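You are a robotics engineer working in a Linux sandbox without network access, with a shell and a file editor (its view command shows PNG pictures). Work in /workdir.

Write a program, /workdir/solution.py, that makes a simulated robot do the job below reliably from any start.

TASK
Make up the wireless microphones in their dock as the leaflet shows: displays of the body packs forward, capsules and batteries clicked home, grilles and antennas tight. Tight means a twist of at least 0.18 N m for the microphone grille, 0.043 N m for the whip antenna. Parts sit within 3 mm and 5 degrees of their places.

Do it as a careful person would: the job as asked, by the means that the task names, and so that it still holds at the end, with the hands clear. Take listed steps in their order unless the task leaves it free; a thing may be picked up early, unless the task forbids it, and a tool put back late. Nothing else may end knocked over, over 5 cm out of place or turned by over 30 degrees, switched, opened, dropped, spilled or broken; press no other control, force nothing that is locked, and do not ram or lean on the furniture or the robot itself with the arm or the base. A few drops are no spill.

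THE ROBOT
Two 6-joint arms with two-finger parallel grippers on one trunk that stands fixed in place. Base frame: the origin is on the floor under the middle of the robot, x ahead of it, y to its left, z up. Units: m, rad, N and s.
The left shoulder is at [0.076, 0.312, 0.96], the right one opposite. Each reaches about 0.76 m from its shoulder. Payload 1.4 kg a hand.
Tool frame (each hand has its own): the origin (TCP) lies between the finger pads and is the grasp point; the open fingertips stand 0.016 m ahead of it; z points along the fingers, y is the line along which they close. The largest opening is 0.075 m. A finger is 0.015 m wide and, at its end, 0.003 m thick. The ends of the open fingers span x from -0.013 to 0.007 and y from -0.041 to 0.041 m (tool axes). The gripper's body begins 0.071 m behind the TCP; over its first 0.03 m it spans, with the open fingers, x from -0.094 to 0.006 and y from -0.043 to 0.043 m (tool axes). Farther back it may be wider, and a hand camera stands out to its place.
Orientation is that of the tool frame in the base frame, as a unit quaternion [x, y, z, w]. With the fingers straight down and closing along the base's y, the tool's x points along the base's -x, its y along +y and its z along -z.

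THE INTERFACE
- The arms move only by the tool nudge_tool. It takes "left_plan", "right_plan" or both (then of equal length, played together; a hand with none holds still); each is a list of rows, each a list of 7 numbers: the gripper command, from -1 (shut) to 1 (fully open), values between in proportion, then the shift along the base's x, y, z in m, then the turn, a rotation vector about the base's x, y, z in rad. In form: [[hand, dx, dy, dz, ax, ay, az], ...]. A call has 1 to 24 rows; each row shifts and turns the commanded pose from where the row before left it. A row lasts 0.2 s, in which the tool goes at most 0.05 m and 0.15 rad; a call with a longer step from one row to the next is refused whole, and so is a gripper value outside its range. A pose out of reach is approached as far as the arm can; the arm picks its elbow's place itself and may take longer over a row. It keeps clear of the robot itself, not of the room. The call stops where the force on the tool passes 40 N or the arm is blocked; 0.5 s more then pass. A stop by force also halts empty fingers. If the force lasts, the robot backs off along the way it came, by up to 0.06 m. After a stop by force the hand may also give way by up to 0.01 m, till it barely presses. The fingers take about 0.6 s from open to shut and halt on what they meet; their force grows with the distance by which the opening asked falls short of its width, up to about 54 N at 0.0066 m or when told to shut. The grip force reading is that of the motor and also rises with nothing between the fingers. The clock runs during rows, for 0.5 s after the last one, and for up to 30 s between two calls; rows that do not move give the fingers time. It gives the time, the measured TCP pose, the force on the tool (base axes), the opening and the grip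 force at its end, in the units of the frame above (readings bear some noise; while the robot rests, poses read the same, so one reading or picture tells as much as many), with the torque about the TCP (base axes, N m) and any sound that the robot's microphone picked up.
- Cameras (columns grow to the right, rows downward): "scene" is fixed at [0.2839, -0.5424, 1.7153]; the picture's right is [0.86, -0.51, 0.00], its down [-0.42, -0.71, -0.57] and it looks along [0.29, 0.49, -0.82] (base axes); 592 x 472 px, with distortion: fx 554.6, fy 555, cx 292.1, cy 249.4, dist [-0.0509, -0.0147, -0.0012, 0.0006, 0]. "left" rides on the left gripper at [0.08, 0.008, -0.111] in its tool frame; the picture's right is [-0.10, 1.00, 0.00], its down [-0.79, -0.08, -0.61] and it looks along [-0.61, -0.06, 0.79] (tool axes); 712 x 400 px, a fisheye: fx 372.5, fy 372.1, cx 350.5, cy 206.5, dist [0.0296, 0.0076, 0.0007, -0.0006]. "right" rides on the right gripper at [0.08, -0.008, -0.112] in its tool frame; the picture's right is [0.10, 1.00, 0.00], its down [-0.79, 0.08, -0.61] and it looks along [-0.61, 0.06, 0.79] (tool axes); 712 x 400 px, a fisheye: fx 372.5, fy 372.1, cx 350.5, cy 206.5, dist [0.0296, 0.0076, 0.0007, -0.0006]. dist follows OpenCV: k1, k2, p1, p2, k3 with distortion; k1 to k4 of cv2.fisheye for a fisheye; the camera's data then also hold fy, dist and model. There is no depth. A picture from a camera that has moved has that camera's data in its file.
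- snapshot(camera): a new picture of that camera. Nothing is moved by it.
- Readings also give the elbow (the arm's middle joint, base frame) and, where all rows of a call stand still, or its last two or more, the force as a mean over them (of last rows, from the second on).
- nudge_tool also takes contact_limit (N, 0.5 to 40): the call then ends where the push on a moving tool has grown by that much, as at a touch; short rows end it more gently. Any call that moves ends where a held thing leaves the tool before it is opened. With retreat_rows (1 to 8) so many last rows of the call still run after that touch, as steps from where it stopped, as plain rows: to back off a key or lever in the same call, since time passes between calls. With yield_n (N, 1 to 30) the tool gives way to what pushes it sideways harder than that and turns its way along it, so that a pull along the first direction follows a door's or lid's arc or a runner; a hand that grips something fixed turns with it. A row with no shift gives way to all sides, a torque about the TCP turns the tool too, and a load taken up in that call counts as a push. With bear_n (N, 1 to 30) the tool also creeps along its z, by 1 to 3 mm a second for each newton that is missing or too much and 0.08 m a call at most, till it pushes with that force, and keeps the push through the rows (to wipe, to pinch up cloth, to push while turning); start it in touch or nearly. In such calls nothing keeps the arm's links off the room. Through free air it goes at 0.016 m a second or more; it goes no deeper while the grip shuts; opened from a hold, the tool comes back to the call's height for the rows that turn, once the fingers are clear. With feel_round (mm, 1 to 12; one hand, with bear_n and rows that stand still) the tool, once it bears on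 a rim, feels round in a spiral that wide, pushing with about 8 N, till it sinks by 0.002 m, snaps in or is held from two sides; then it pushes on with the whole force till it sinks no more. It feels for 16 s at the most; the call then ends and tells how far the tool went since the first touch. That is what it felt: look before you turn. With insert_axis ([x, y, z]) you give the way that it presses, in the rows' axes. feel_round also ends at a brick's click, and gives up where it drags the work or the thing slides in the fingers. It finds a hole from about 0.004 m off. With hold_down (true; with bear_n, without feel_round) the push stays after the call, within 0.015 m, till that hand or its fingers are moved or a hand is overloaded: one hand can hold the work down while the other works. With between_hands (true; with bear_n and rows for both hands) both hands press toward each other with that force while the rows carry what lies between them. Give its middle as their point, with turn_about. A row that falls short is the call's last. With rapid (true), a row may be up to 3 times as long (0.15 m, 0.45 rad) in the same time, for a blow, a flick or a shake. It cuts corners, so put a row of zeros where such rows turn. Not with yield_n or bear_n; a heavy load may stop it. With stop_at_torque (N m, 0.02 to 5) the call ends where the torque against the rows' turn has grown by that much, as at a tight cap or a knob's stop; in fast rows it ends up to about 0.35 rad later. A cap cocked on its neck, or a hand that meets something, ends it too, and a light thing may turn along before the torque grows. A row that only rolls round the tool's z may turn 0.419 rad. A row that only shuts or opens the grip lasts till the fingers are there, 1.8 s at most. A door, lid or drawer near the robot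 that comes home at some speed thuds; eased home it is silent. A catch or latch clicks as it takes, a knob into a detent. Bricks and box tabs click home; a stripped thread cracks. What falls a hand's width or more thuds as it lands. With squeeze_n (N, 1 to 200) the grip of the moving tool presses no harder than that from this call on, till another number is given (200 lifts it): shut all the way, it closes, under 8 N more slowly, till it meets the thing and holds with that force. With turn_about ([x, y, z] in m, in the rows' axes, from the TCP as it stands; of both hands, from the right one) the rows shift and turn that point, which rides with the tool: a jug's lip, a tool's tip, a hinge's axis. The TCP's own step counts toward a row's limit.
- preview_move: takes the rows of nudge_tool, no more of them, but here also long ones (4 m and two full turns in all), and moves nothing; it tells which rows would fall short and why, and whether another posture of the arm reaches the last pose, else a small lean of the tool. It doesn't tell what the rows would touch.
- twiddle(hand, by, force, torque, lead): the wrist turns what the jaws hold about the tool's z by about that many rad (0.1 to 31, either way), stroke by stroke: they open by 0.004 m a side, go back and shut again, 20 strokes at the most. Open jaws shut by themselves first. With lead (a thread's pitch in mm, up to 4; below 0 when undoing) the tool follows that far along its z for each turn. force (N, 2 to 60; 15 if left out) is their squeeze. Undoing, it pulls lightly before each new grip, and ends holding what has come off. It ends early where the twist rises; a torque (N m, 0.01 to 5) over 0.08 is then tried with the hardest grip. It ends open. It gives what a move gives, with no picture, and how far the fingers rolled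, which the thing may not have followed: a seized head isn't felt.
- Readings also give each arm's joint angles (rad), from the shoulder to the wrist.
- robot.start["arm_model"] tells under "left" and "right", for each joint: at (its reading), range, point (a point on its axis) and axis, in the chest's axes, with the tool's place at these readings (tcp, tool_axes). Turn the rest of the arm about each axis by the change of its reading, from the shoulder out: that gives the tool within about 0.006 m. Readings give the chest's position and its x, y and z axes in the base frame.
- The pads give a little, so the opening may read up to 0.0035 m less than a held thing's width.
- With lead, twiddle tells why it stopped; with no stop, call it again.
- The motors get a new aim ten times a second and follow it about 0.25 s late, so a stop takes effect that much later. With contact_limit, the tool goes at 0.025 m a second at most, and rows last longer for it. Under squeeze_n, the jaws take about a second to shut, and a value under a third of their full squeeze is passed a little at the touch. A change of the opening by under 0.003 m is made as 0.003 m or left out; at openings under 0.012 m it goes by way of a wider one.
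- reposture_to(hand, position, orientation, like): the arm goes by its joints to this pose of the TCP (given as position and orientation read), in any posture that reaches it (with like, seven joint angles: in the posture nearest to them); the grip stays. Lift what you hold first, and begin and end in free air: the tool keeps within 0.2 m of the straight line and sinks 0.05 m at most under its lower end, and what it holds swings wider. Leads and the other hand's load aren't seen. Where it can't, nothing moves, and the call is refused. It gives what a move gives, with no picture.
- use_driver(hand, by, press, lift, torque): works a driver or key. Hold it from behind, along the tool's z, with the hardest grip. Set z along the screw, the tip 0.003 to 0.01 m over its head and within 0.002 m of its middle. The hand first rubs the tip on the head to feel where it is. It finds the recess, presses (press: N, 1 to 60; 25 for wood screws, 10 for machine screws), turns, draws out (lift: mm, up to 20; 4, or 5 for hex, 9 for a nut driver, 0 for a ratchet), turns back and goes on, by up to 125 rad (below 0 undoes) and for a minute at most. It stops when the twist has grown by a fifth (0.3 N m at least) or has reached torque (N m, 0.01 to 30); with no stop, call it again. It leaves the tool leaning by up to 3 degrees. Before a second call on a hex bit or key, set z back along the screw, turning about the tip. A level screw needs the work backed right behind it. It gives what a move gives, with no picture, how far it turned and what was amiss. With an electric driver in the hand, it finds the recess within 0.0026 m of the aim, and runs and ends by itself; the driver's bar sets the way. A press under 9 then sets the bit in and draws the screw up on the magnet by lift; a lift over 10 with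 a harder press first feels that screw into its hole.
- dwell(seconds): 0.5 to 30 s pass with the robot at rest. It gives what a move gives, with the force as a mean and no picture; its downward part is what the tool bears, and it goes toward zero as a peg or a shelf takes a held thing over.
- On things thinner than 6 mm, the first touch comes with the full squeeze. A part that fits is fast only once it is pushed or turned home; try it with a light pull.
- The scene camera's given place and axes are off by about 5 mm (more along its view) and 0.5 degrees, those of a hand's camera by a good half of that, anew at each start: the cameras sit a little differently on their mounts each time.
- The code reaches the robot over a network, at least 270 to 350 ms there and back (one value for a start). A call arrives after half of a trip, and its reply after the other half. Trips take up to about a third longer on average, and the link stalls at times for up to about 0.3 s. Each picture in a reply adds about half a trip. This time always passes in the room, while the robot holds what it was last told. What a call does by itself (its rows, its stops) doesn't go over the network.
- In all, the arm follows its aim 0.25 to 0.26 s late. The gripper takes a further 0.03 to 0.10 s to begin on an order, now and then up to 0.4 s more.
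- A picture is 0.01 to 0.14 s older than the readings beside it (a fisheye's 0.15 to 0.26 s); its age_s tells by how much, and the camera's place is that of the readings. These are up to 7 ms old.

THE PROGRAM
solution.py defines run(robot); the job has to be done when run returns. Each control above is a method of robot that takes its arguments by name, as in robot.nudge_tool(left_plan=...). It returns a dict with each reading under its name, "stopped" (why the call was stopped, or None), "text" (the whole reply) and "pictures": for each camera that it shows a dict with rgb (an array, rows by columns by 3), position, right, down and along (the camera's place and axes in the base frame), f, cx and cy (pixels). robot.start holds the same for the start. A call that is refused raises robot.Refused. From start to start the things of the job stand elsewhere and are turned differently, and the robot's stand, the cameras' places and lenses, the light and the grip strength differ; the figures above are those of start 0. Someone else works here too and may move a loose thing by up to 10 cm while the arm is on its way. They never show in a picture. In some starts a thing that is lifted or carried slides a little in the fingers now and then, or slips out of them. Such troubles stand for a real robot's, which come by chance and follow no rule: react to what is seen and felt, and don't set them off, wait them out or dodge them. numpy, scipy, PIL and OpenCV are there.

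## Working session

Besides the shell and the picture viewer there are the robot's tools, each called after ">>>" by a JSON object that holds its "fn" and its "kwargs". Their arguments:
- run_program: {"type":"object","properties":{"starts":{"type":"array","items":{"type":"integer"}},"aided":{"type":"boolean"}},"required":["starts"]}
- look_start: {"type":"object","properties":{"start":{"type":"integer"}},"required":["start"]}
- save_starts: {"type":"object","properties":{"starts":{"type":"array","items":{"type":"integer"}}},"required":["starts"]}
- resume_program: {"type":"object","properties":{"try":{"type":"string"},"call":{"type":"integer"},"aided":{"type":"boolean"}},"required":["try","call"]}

Start 0 reads:
time: 0.0
left_position: [0.2531, 0.4757, 0.9757]
left_orientation: [0.0, 1.0, 0.004, 0.0]
left_contact_force: [0.3, 0.8, -0.3]
left_wrist_torque: [0.01, 0.0, -0.01]
left_width: 0.075
left_grasp_force: 0.1
left_joint angles: [-0.634, 0.082, 0.0, 1.758, 1.297, 1.578, -0.634]
left_elbow: [0.0941, 0.325, 1.2229]
right_position: [0.2713, -0.4488, 0.9736]
right_orientation: [0.003, 1.0, -0.006, 0.0]
right_contact_force: [0.1, 0.4, -0.2]
right_wrist_torque: [-0.03, 0.0, 0.0]
right_width: 0.075
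right_grasp_force: 0.0
right_joint angles: [-0.522, 0.084, 0.0, 1.765, 1.288, 1.581, -0.517]
right_elbow: [0.0959, -0.321, 1.2231]
chest position: [0.0, 0.0001, 0.9599]
chest axes: [[1.0, 0.0, 0.0], [0.0, 1.0, 0.0], [0.0, 0.0, 1.0]]
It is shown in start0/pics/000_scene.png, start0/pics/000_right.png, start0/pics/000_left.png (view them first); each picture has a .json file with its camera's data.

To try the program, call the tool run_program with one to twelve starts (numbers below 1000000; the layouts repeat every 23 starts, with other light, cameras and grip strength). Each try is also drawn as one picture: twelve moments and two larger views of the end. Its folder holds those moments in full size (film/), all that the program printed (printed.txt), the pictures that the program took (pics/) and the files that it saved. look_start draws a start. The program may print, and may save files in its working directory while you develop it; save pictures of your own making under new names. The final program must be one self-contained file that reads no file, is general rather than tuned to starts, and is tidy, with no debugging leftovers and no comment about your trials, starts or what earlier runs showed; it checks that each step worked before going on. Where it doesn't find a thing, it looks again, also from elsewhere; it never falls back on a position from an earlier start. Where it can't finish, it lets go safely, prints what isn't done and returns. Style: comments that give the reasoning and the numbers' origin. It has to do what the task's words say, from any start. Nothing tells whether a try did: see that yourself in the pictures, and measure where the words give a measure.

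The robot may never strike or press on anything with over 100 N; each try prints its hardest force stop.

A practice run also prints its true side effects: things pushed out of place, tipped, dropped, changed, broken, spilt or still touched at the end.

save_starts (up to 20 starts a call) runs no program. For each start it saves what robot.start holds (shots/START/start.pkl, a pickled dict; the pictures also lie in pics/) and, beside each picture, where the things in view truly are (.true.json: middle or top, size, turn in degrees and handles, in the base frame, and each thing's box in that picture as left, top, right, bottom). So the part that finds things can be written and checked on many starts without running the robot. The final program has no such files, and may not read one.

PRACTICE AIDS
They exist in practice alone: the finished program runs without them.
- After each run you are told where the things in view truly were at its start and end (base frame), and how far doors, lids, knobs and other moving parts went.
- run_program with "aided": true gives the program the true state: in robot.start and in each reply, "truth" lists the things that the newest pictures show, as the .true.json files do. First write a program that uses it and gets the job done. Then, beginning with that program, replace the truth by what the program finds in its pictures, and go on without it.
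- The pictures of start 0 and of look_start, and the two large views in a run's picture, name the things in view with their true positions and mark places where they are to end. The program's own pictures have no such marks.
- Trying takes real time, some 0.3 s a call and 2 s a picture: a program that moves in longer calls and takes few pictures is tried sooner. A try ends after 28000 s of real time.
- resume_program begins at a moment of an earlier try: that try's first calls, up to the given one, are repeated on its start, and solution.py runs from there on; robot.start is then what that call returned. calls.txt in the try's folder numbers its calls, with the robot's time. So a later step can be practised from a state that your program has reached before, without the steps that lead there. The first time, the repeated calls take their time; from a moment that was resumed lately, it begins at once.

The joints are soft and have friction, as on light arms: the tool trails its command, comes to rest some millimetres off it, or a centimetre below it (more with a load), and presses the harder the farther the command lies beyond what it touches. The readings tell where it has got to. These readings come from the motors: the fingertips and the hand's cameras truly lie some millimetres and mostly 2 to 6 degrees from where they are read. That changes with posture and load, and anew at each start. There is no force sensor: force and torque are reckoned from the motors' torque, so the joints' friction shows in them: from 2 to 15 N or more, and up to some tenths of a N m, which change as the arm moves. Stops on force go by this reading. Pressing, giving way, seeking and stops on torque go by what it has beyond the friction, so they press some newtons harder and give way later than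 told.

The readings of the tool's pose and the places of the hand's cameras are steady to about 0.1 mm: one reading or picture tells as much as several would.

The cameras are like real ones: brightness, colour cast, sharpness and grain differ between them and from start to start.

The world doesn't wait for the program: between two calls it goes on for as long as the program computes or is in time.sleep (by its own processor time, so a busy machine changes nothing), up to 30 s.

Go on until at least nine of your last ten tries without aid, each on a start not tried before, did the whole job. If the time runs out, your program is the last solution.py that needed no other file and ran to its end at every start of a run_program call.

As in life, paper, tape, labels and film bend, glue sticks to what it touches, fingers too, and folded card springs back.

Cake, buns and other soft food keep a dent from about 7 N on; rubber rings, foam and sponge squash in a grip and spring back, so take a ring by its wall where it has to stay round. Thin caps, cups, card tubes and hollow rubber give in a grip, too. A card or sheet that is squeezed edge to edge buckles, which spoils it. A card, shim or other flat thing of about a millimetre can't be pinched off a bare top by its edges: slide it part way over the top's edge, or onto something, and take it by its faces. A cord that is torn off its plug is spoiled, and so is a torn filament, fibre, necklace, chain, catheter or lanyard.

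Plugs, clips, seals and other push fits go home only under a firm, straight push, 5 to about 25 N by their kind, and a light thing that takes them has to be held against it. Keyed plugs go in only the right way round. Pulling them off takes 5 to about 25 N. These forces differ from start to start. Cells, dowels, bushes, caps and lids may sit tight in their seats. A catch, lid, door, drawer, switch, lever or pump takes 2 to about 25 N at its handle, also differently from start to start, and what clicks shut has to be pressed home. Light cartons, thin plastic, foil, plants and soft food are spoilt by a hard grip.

```bash
cd /workdir && ls -laR . | head -50 && cat start0/pics/*.json
```

```text
.:
total 16
drwxr-xr-x  4 agent agent 4096 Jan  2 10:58 .
drwxr-xr-x 22 root  root  4096 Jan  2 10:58 ..
drwxr-xr-x  2 agent agent 4096 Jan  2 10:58 pics
drwxr-xr-x  3 agent agent 4096 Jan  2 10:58 start0

./pics:
total 8
drwxr-xr-x 2 agent agent 4096 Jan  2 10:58 .
drwxr-xr-x 4 agent agent 4096 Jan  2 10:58 ..

./start0:
total 12
drwxr-xr-x 3 agent agent 4096 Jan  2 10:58 .
drwxr-xr-x 4 agent agent 4096 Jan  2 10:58 ..
drwxr-xr-x 2 agent agent 4096 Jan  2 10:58 pics

./start0/pics:
total 1276
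drwxr-xr-x 2 agent agent   4096 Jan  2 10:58 .
drwxr-xr-x 3 agent agent   4096 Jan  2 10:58 ..
-rw-r--r-- 1 agent agent    274 Jan  1  1970 000_left.json
-rw-r--r-- 1 agent agent 374903 Jan  1  1970 000_left.png
-rw-r--r-- 1 agent agent    274 Jan  1  1970 000_right.json
-rw-r--r-- 1 agent agent 435374 Jan  1  1970 000_right.png
-rw-r--r-- 1 agent agent    279 Jan  1  1970 000_scene.json
-rw-r--r-- 1 agent agent 467182 Jan  1  1970 000_scene.png
{"position": [0.172, 0.4828, 1.0856], "right": [0.0965, 0.9953, 0.0077], "down": [0.7876, -0.0811, 0.6108], "along": [0.6086, -0.0529, -0.7917], "f": 372.5, "cx": 350.5, "cy": 206.5, "fy": 372.1, "dist": [0.0296, 0.0076, 0.0007, -0.0006], "model": "fisheye", "age_s": 0.229}{"position": [0.1912, -0.4562, 1.0854], "right": [-0.093, 0.9956, -0.0126], "down": [0.788, 0.0814, 0.6102], "along": [0.6086, 0.0469, -0.7921], "f": 372.5, "cx": 350.5, "cy": 206.5, "fy": 372.1, "dist": [0.0296, 0.0076, 0.0007, -0.0006], "model": "fisheye", "age_s": 0.226}{"position": [0.2839, -0.5424, 1.7153], "right": [0.8617, -0.5074, 0.0], "down": [-0.4171, -0.7085, -0.5693], "along": [0.2888, 0.4906, -0.8221], "f": 554.6, "cx": 292.1, "cy": 249.4, "fy": 555.0, "dist": [-0.0509, -0.0147, -0.0012, 0.0006, 0], "model": "radial", "age_s": 0.029}
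```

View /workdir/start0/pics/000_scene.png

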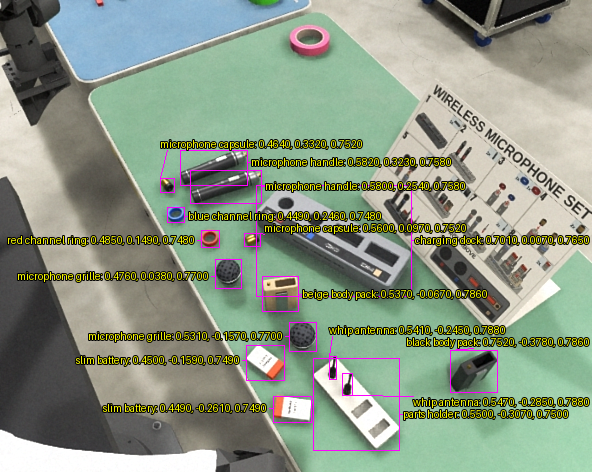

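View /workdir/start0/pics/000_right.png

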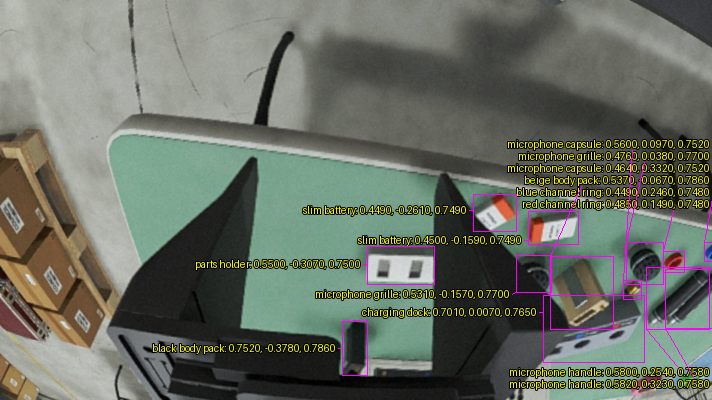

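View /workdir/start0/pics/000_left.png

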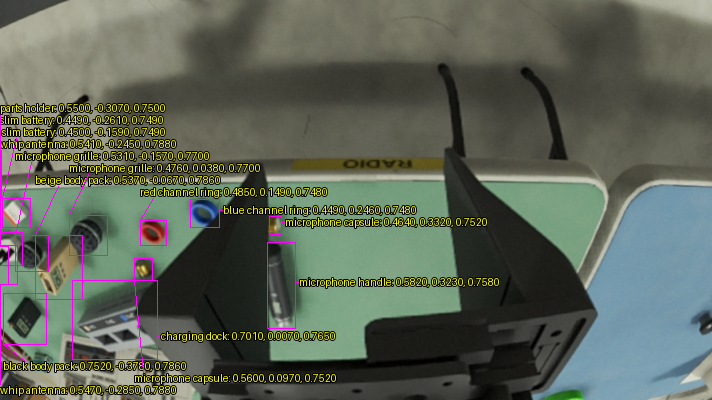

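>>> {"fn": "save_starts", "kwargs": {"starts": [0,1,2,3,4,5,6,7,8,9,10,11]}}

```text
shots/0: start.pkl, pics/000_scene.true.json, pics/000_right.true.json, pics/000_left.true.json
shots/1: start.pkl, pics/000_scene.true.json, pics/000_right.true.json, pics/000_left.true.json
shots/2: start.pkl, pics/000_scene.true.json, pics/000_right.true.json, pics/000_left.true.json
shots/3: start.pkl, pics/000_scene.true.json, pics/000_right.true.json, pics/000_left.true.json
shots/4: start.pkl, pics/000_scene.true.json, pics/000_right.true.json, pics/000_left.true.json
shots/5: start.pkl, pics/000_scene.true.json, pics/000_right.true.json, pics/000_left.true.json
shots/6: start.pkl, pics/000_scene.true.json, pics/000_right.true.json, pics/000_left.true.json
shots/7: start.pkl, pics/000_scene.true.json, pics/000_right.true.json, pics/000_left.true.json
shots/8: start.pkl, pics/000_scene.true.json, pics/000_right.true.json, pics/000_left.true.json
shots/9: start.pkl, pics/000_scene.true.json, pics/000_right.true.json, pics/000_left.true.json
shots/10: start.pkl, pics/000_scene.true.json, pics/000_right.true.json, pics/000_left.true.json
shots/11: start.pkl, pics/000_scene.true.json, pics/000_right.true.json, pics/000_left.true.json
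```

>>> {"fn": "look_start", "kwargs": {"start": 1}}

```text
time: 0.0
left_position: [0.2631, 0.0692, 0.9752]
left_orientation: [0.002, 1.0, 0.007, -0.004]
left_contact_force: [0.1, 0.2, -1.2]
left_wrist_torque: [0.0, -0.04, 0.01]
left_width: 0.075
left_grasp_force: 0.1
left_joint angles: [0.754, 0.265, 0.0, 1.543, 1.347, 1.576, 0.752]
left_elbow: [0.1252, 0.239, 1.2152]
right_position: [0.2387, -0.4882, 0.9746]
right_orientation: [0.0, 1.0, -0.004, -0.001]
right_contact_force: [-0.2, 0.7, 0.2]
right_wrist_torque: [-0.01, -0.03, 0.0]
right_width: 0.075
right_grasp_force: 0.0
right_joint angles: [-0.698, 0.07, 0.0, 1.775, 1.292, 1.578, -0.698]
right_elbow: [0.09, -0.325, 1.223]
chest position: [-0.0001, 0.0001, 0.9599]
chest axes: [[1.0, 0.0, 0.0], [0.0, 1.0, 0.0], [0.0, 0.0, 1.0]]
pictures: runs/002_start1/pics/000_scene.png, runs/002_start1/pics/000_right.png, runs/002_start1/pics/000_left.png
```

```bash
nproc; free -g; python3 -c "import cv2, numpy, scipy; print(cv2.__version__, numpy.__version__, scipy.__version__)"; python3 --version; pip list 2>/dev/null
```

```text
2
               total        used        free      shared  buff/cache   available
Mem:               3           0           3           0           0           3
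Swap:              0           0           0
4.12.0 2.3.5 1.16.1
Python 3.13.15
```

```bash
cd /workdir && cat shots/0/pics/000_scene.true.json; echo; python3 -c "
import pickle
d=pickle.load(open('shots/0/start.pkl','rb'))
for k,v in d.items():
    if k=='pictures':
        for c,p in v.items(): print(c,{a:(b if a!='rgb' else b.shape) for a,b in p.items()})
    else: print(k,':',v)
"; ls -R runs shots/0
```

```text
{"time_s": 0.0, "things": [{"name": "charging dock", "centre": [0.701, 0.007, 0.765], "size": [0.324, 0.1, 0.046], "yaw": -65.0, "tilt": 0, "foot_top_z": [0.742, 0.788], "box": [256, 185, 411, 296]}, {"name": "microphone handle", "centre": [0.58, 0.254, 0.758], "size": [0.034, 0.034, 0.163], "yaw": -97.0, "tilt": 89, "foot_top_z": [0.74, 0.776], "box": [190, 170, 261, 203]}, {"name": "red channel ring", "centre": [0.485, 0.149, 0.748], "size": [0.035, 0.035, 0.012], "yaw": -174.0, "tilt": 0, "foot_top_z": [0.742, 0.754], "box": [201, 230, 219, 247]}, {"name": "microphone handle", "centre": [0.582, 0.323, 0.758], "size": [0.034, 0.034, 0.163], "yaw": -93.0, "tilt": 89, "foot_top_z": [0.74, 0.776], "box": [180, 150, 247, 185]}, {"name": "blue channel ring", "centre": [0.449, 0.246, 0.748], "size": [0.035, 0.035, 0.012], "yaw": 101.0, "tilt": 0, "foot_top_z": [0.742, 0.754], "box": [167, 207, 184, 222]}, {"name": "black body pack", "centre": [0.752, -0.378, 0.786], "size": [0.064, 0.028, 0.089], "yaw": 175.0, "tilt": 0, "foot_top_z": [0.742, 0.831], "box": [450, 350, 497, 392]}, {"name": "beige body pack", "centre": [0.537, -0.067, 0.786], "size": [0.064, 0.028, 0.089], "yaw": 158.0, "tilt": 0, "foot_top_z": [0.742, 0.831], "box": [262, 276, 298, 311]}, {"name": "microphone capsule", "centre": [0.464, 0.332, 0.752], "size": [0.02, 0.02, 0.026], "yaw": 98.0, "tilt":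 90, "foot_top_z": [0.742, 0.762], "box": [160, 178, 174, 192]}, {"name": "microphone grille", "centre": [0.476, 0.038, 0.77], "size": [0.047, 0.047, 0.056], "yaw": 42.0, "tilt": 0, "foot_top_z": [0.742, 0.798], "box": [215, 259, 241, 288]}, {"name": "microphone capsule", "centre": [0.56, 0.097, 0.752], "size": [0.02, 0.02, 0.026], "yaw": 179.0, "tilt": 90, "foot_top_z": [0.742, 0.762], "box": [244, 233, 260, 246]}, {"name": "microphone grille", "centre": [0.531, -0.157, 0.77], "size": [0.047, 0.047, 0.056], "yaw": -52.0, "tilt": 0, "foot_top_z": [0.742, 0.798], "box": [289, 322, 316, 351]}, {"name": "whip antenna", "centre": [0.541, -0.245, 0.788], "size": [0.013, 0.013, 0.084], "yaw": -82.0, "tilt": 0, "foot_top_z": [0.746, 0.83], "box": [329, 356, 336, 379]}, {"name": "slim battery", "centre": [0.45, -0.159, 0.749], "size": [0.036, 0.014, 0.063], "yaw": 22.0, "tilt": 90, "foot_top_z": [0.742, 0.756], "box": [246, 345, 284, 380]}, {"name": "whip antenna", "centre": [0.547, -0.285, 0.788], "size": [0.013, 0.013, 0.084], "yaw": -82.0, "tilt": 0, "foot_top_z": [0.746, 0.83], "box": [342, 373, 352, 395]}, {"name": "slim battery", "centre": [0.449, -0.261, 0.749], "size": [0.036, 0.014, 0.063], "yaw": -128.0, "tilt": 90, "foot_top_z": [0.742, 0.756], "box": [273, 396, 311, 422]}, {"name": "parts holder", "centre": [0.55, -0.307, 0.75], "size": [0.168, 0.056, 0.016], "yaw": -82.0, "tilt": 0, "foot_top_z": [0.742, 0.758], "box": [313, 358, 399, 450]}]}
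stopped : None
text : time: 0.0
left_position: [0.2531, 0.4757, 0.9757]
left_orientation: [0.0, 1.0, 0.004, 0.0]
left_contact_force: [0.3, 0.8, -0.3]
left_wrist_torque: [0.01, 0.0, -0.01]
left_width: 0.075
left_grasp_force: 0.1
left_joint angles: [-0.634, 0.082, 0.0, 1.758, 1.297, 1.578, -0.634]
left_elbow: [0.0941, 0.325, 1.2229]
right_position: [0.2713, -0.4488, 0.9736]
right_orientation: [0.003, 1.0, -0.006, 0.0]
right_contact_force: [0.1, 0.4, -0.2]
right_wrist_torque: [-0.03, 0.0, 0.0]
right_width: 0.075
right_grasp_force: 0.0
right_joint angles: [-0.522, 0.084, 0.0, 1.765, 1.288, 1.581, -0.517]
right_elbow: [0.0959, -0.321, 1.2231]
chest position: [0.0, 0.0001, 0.9599]
chest axes: [[1.0, 0.0, 0.0], [0.0, 1.0, 0.0], [0.0, 0.0, 1.0]]
time : 0.0
left_position : [0.2531, 0.4757, 0.9757]
left_orientation : [0.0, 1.0, 0.004, 0.0]
left_contact_force : [0.3, 0.8, -0.3]
left_wrist_torque : [0.01, 0.0, -0.01]
left_width : 0.075
left_grasp_force : 0.1
left_joint angles : [-0.634, 0.082, 0.0, 1.758, 1.297, 1.578, -0.634]
left_elbow : [0.0941, 0.325, 1.2229]
right_position : [0.2713, -0.4488, 0.9736]
right_orientation : [0.003, 1.0, -0.006, 0.0]
right_contact_force : [0.1, 0.4, -0.2]
right_wrist_torque : [-0.03, 0.0, 0.0]
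right_width : 0.075
right_grasp_force : 0.0
right_joint angles : [-0.522, 0.084, 0.0, 1.765, 1.288, 1.581, -0.517]
right_elbow : [0.0959, -0.321, 1.2231]
chest position : [0.0, 0.0001, 0.9599]
chest axes : [[1.0, 0.0, 0.0], [0.0, 1.0, 0.0], [0.0, 0.0, 1.0]]
scene {'position': array([ 0.2839, -0.5424,  1.7153]), 'right': array([ 0.8617, -0.5074,  0.    ]), 'down': array([-0.4171, -0.7085, -0.5693]), 'along': array([ 0.2888,  0.4906, -0.8221]), 'f': 554.6, 'cx': 292.1, 'cy': 249.4, 'fy': 555.0, 'dist': array([-0.0509, -0.0147, -0.0012,  0.0006,  0.    ]), 'model': 'radial', 'age_s': 0.029, 'rgb': (472, 592, 3)}
right {'position': array([ 0.1912, -0.4562,  1.0854]), 'right': array([-0.093 ,  0.9956, -0.0126]), 'down': array([0.788 , 0.0814, 0.6102]), 'along': array([ 0.6086,  0.0469, -0.7921]), 'f': 372.5, 'cx': 350.5, 'cy': 206.5, 'fy': 372.1, 'dist': array([ 0.0296,  0.0076,  0.0007, -0.0006]), 'model': 'fisheye', 'age_s': 0.226, 'rgb': (400, 712, 3)}
left {'position': array([0.172 , 0.4828, 1.0856]), 'right': array([0.0965, 0.9953, 0.0077]), 'down': array([ 0.7876, -0.0811,  0.6108]), 'along': array([ 0.6086, -0.0529, -0.7917]), 'f': 372.5, 'cx': 350.5, 'cy': 206.5, 'fy': 372.1, 'dist': array([ 0.0296,  0.0076,  0.0007, -0.0006]), 'model': 'fisheye', 'age_s': 0.229, 'rgb': (400, 712, 3)}
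arm_model : {'left': {'at': [-0.63408, 0.08238, 0.0, 1.75737, 1.29678, 1.57725, -0.6339], 'range': [[-2.58309, 3.01942], [-1.53589, 2.05949], [0.0, 0.0], [0.03491, 3.05433], [-1.53589, 1.53589], [0.03491, 3.10669], [-2.05949, 2.05949]], 'point': [[0.06, 0.3, -0.0409], [0.0761, 0.3118, 0.0], [0.0761, 0.3118, 0.0], [0.0936, 0.3247, 0.2631], [0.2967, 0.4741, 0.2559], [0.3288, 0.4977, 0.1821], [0.297, 0.4746, 0.1466]], 'axis': [[0.0, 0.0, -1.0], [-0.5925, 0.8056, 0.0], [0.0, 0.0, 0.0], [-0.5925, 0.8056, 0.0], [-0.5925, 0.8056, 0.0], [0.8056, 0.5925, 0.0051], [-0.0002, -0.0083, 1.0]], 'slides': [False, False, False, False, False, False, False], 'tcp': [0.2531, 0.4757, 0.0156], 'tool_axes': [[-1.0, -0.0003, -0.0002], [-0.0003, 1.0, 0.0083], [0.0002, 0.0083, -1.0]]}, 'right': {'at': [-0.5222, 0.0836, 0.0, 1.7647, 1.28735, 1.58162, -0.51679], 'range': [[-2.58309, 3.01942], [-1.53589, 2.05949], [0.0, 0.0], [0.03491, 3.05433], [-1.53589, 1.53589], [0.03491, 3.10669], [-2.05949, 2.05949]], 'point': [[0.06, -0.3, -0.0409], [0.0773, -0.31, 0.0], [0.0773, -0.31, 0.0], [0.0964, -0.3209, 0.2631], [0.3149, -0.4467, 0.2537], [0.3495, -0.4666, 0.1799], [0.3153, -0.4474, 0.1444]], 'axis': [[0.0, 0.0, 1.0], [0.4988, 0.8667, 0.0], [0.0, 0.0, 0.0], [0.4988, 0.8667, 0.0], [0.4988, 0.8667, 0.0], [-0.8667, 0.4988, -0.006], [-0.0002, -0.0124, -0.9999]], 'slides': [False, False, False, False, False, False, False], 'tcp': [0.2712, -0.4488, 0.0134], 'tool_axes': [[-1.0, 0.0054, 0.0001], [0.0054, 0.9999, -0.0124], [-0.0002, -0.0124, -0.9999]]}}
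runs:
002_start1

runs/002_start1:
pics

runs/002_start1/pics:
000_left.json
000_left.png
000_right.json
000_right.png
000_scene.json
000_scene.png

shots/0:
pics
start.pkl

shots/0/pics:
000_left.json
000_left.png
000_left.true.json
000_right.json
000_right.png
000_right.true.json
000_scene.json
000_scene.png
000_scene.true.json
```

View /workdir/runs/002_start1/pics/000_scene.png

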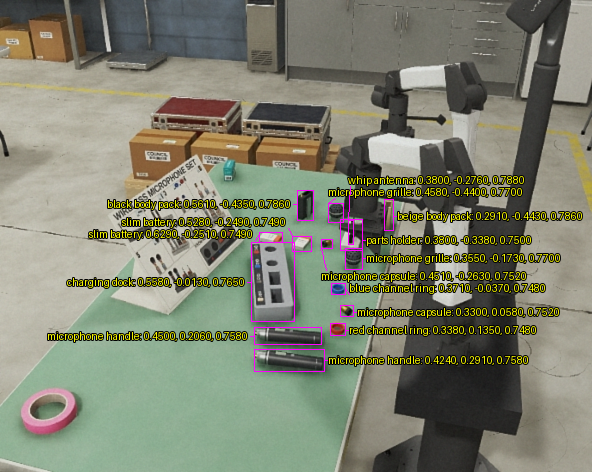

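>>> {"fn": "save_starts", "kwargs": {"starts": [12,13,14,15,16,17,18,19,20,21,22]}}

```text
shots/12: start.pkl, pics/000_scene.true.json, pics/000_right.true.json, pics/000_left.true.json
shots/13: start.pkl, pics/000_scene.true.json, pics/000_right.true.json, pics/000_left.true.json
shots/14: start.pkl, pics/000_scene.true.json, pics/000_right.true.json, pics/000_left.true.json
shots/15: start.pkl, pics/000_scene.true.json, pics/000_right.true.json, pics/000_left.true.json
shots/16: start.pkl, pics/000_scene.true.json, pics/000_right.true.json, pics/000_left.true.json
shots/17: start.pkl, pics/000_scene.true.json, pics/000_right.true.json, pics/000_left.true.json
shots/18: start.pkl, pics/000_scene.true.json, pics/000_right.true.json, pics/000_left.true.json
shots/19: start.pkl, pics/000_scene.true.json, pics/000_right.true.json, pics/000_left.true.json
shots/20: start.pkl, pics/000_scene.true.json, pics/000_right.true.json, pics/000_left.true.json
shots/21: start.pkl, pics/000_scene.true.json, pics/000_right.true.json, pics/000_left.true.json
shots/22: start.pkl, pics/000_scene.true.json, pics/000_right.true.json, pics/000_left.true.json
```

```bash
cd /workdir && mkdir -p dev view && cat > dev/mont.py <<'E'
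import pickle, numpy as np, cv2, json
from PIL import Image
for k in range(4):
    ims=[]
    for s in range(k*6,min(23,k*6+6)):
        d=pickle.load(open(f'shots/{s}/start.pkl','rb'))
        im=d['pictures']['scene']['rgb'].copy()
        cv2.putText(im,str(s),(5,25),0,0.9,(255,0,0),2)
        ims.append(im)
    while len(ims)<6: ims.append(np.zeros_like(ims[0]))
    Image.fromarray(np.vstack([np.hstack(ims[:3]),np.hstack(ims[3:])])).save(f'view/m{k}.png')
for s in range(23):
    d=pickle.load(open(f'shots/{s}/start.pkl','rb'))
    p=d['pictures']['scene']
    print(s,p['position'],p['along'],p['f'],p['rgb'].shape,d['left_position'],d['right_position'],d['chest position'])
E
python3 dev/mont.py
```

```text
0 [ 0.2839 -0.5424  1.7153] [ 0.2888  0.4906 -0.8221] 554.6 (472, 592, 3) [0.2531, 0.4757, 0.9757] [0.2713, -0.4488, 0.9736] [0.0, 0.0001, 0.9599]
1 [0.1273 1.3772 1.7518] [ 0.2224 -0.8212 -0.5255] 627.1 (472, 592, 3) [0.2631, 0.0692, 0.9752] [0.2387, -0.4882, 0.9746] [-0.0001, 0.0001, 0.9599]
2 [ 0.216  -0.7639  1.959 ] [ 0.2167  0.5809 -0.7846] 627.1 (472, 592, 3) [0.3037, 0.1356, 1.0094] [0.2634, -0.4642, 0.9729] [-0.0001, -0.0001, 0.96]
3 [ 0.1055 -0.6905  1.9375] [ 0.2482  0.5289 -0.8116] 573.9 (472, 592, 3) [0.2806, 0.1813, 1.0331] [0.2821, -0.4327, 0.9734] [0.0001, 0.0001, 0.96]
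4 [0.1715 0.6093 1.6927] [ 0.3002 -0.4506 -0.8408] 538.0 (472, 592, 3) [0.2071, 0.5135, 0.9758] [0.2983, -0.4, 0.9734] [0.0001, -0.0001, 0.96]
5 [ 0.2791 -0.762   1.6358] [ 0.2282  0.599  -0.7675] 526.7 (472, 592, 3) [0.2977, 0.4091, 0.9719] [0.3131, -0.2397, 0.9747] [0.0, 0.0001, 0.96]
6 [ 0.3436 -0.6905  1.5743] [ 0.1528  0.6677 -0.7286] 499.7 (472, 592, 3) [0.3132, 0.1213, 0.9759] [0.2613, -0.4679, 1.0015] [-0.0002, 0.0001, 0.9599]
7 [ 0.3774 -0.7805  1.5768] [ 0.0584  0.6795 -0.7314] 493.0 (472, 592, 3) [0.2605, 0.0776, 1.0078] [0.2302, -0.5025, 0.9767] [-0.0001, -0.0, 0.9599]
8 [0.2827 0.9995 1.7735] [ 0.2061 -0.6827 -0.701 ] 627.1 (472, 592, 3) [0.3024, 0.1395, 1.0222] [0.2526, -0.4755, 1.0239] [0.0, -0.0001, 0.96]
9 [-0.3291 -1.2588  1.8152] [ 0.4299  0.7128 -0.5541] 627.1 (472, 592, 3) [0.3026, 0.1388, 0.9762] [0.3435, -0.1961, 0.9759] [-0.0, -0.0, 0.9599]
10 [-0.162  -1.4498  1.7827] [ 0.3866  0.7491 -0.538 ] 627.1 (472, 592, 3) [0.2674, 0.0616, 0.9758] [0.3195, -0.2308, 0.9759] [-0.0, -0.0001, 0.9599]
11 [ 0.3975 -0.8802  1.9786] [ 0.1447  0.5391 -0.8297] 603.4 (472, 592, 3) [0.272, 0.0383, 0.978] [0.2201, -0.5032, 1.0236] [0.0001, -0.0001, 0.9602]
12 [0.0463 0.6085 1.9532] [ 0.326  -0.5045 -0.7995] 565.4 (472, 592, 3) [0.3081, 0.377, 0.9744] [0.1854, -0.5266, 1.0184] [0.0, 0.0001, 0.96]
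13 [0.2855 0.6034 1.6041] [ 0.1428 -0.5575 -0.8178] 504.6 (472, 592, 3) [0.2493, 0.1058, 1.0226] [0.2517, -0.4765, 0.9783] [-0.0, 0.0001, 0.9599]
14 [ 0.2857 -0.3724  1.8106] [ 0.1228  0.3118 -0.9422] 432.4 (472, 592, 3) [0.2631, 0.073, 0.9761] [0.2531, -0.4748, 0.9733] [-0.0002, -0.0001, 0.96]
15 [ 0.1281 -0.7787  1.5852] [ 0.1895  0.5245 -0.8301] 512.7 (472, 592, 3) [0.2696, 0.0275, 0.9786] [0.3189, -0.2837, 1.0038] [0.0001, -0.0, 0.9598]
16 [-0.1735 -0.4676  2.0041] [ 0.4216  0.3225 -0.8475] 605.6 (472, 592, 3) [0.298, 0.1498, 1.002] [0.2555, -0.4678, 1.0042] [-0.0002, 0.0001, 0.9601]
17 [ 0.4073 -0.7996  1.6339] [ 0.0553  0.6372 -0.7687] 489.3 (472, 592, 3) [0.2782, 0.4398, 0.9957] [0.2425, -0.4802, 1.028] [-0.0001, 0.0001, 0.9601]
18 [ 0.3866 -0.8054  1.4715] [ 0.1307  0.7792 -0.6129] 550.7 (472, 592, 3) [0.3009, 0.1413, 1.0026] [0.262, -0.4644, 0.9723] [0.0002, 0.0001, 0.96]
19 [ 0.2379 -0.802   1.4208] [ 0.177  0.79  -0.587] 572.8 (472, 592, 3) [0.3094, 0.1214, 0.976] [0.3159, -0.1066, 0.9764] [-0.0001, 0.0001, 0.9599]
20 [ 0.7384 -0.5529  1.6492] [-0.2639  0.4766 -0.8386] 509.9 (472, 592, 3) [0.2965, 0.1529, 1.0234] [0.2791, -0.4436, 0.9726] [-0.0001, 0.0001, 0.9601]
21 [-0.3884  1.6829  1.9648] [ 0.384  -0.7735 -0.5042] 627.1 (472, 592, 3) [0.3141, 0.118, 0.9981] [0.2673, -0.4606, 0.9728] [0.0001, -0.0001, 0.96]
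22 [ 0.0173 -0.7619  1.4036] [ 0.3962  0.7021 -0.5917] 492.1 (472, 592, 3) [0.3174, 0.0995, 0.9763] [0.279, -0.181, 1.0335] [0.0002, -0.0, 0.9599]
```

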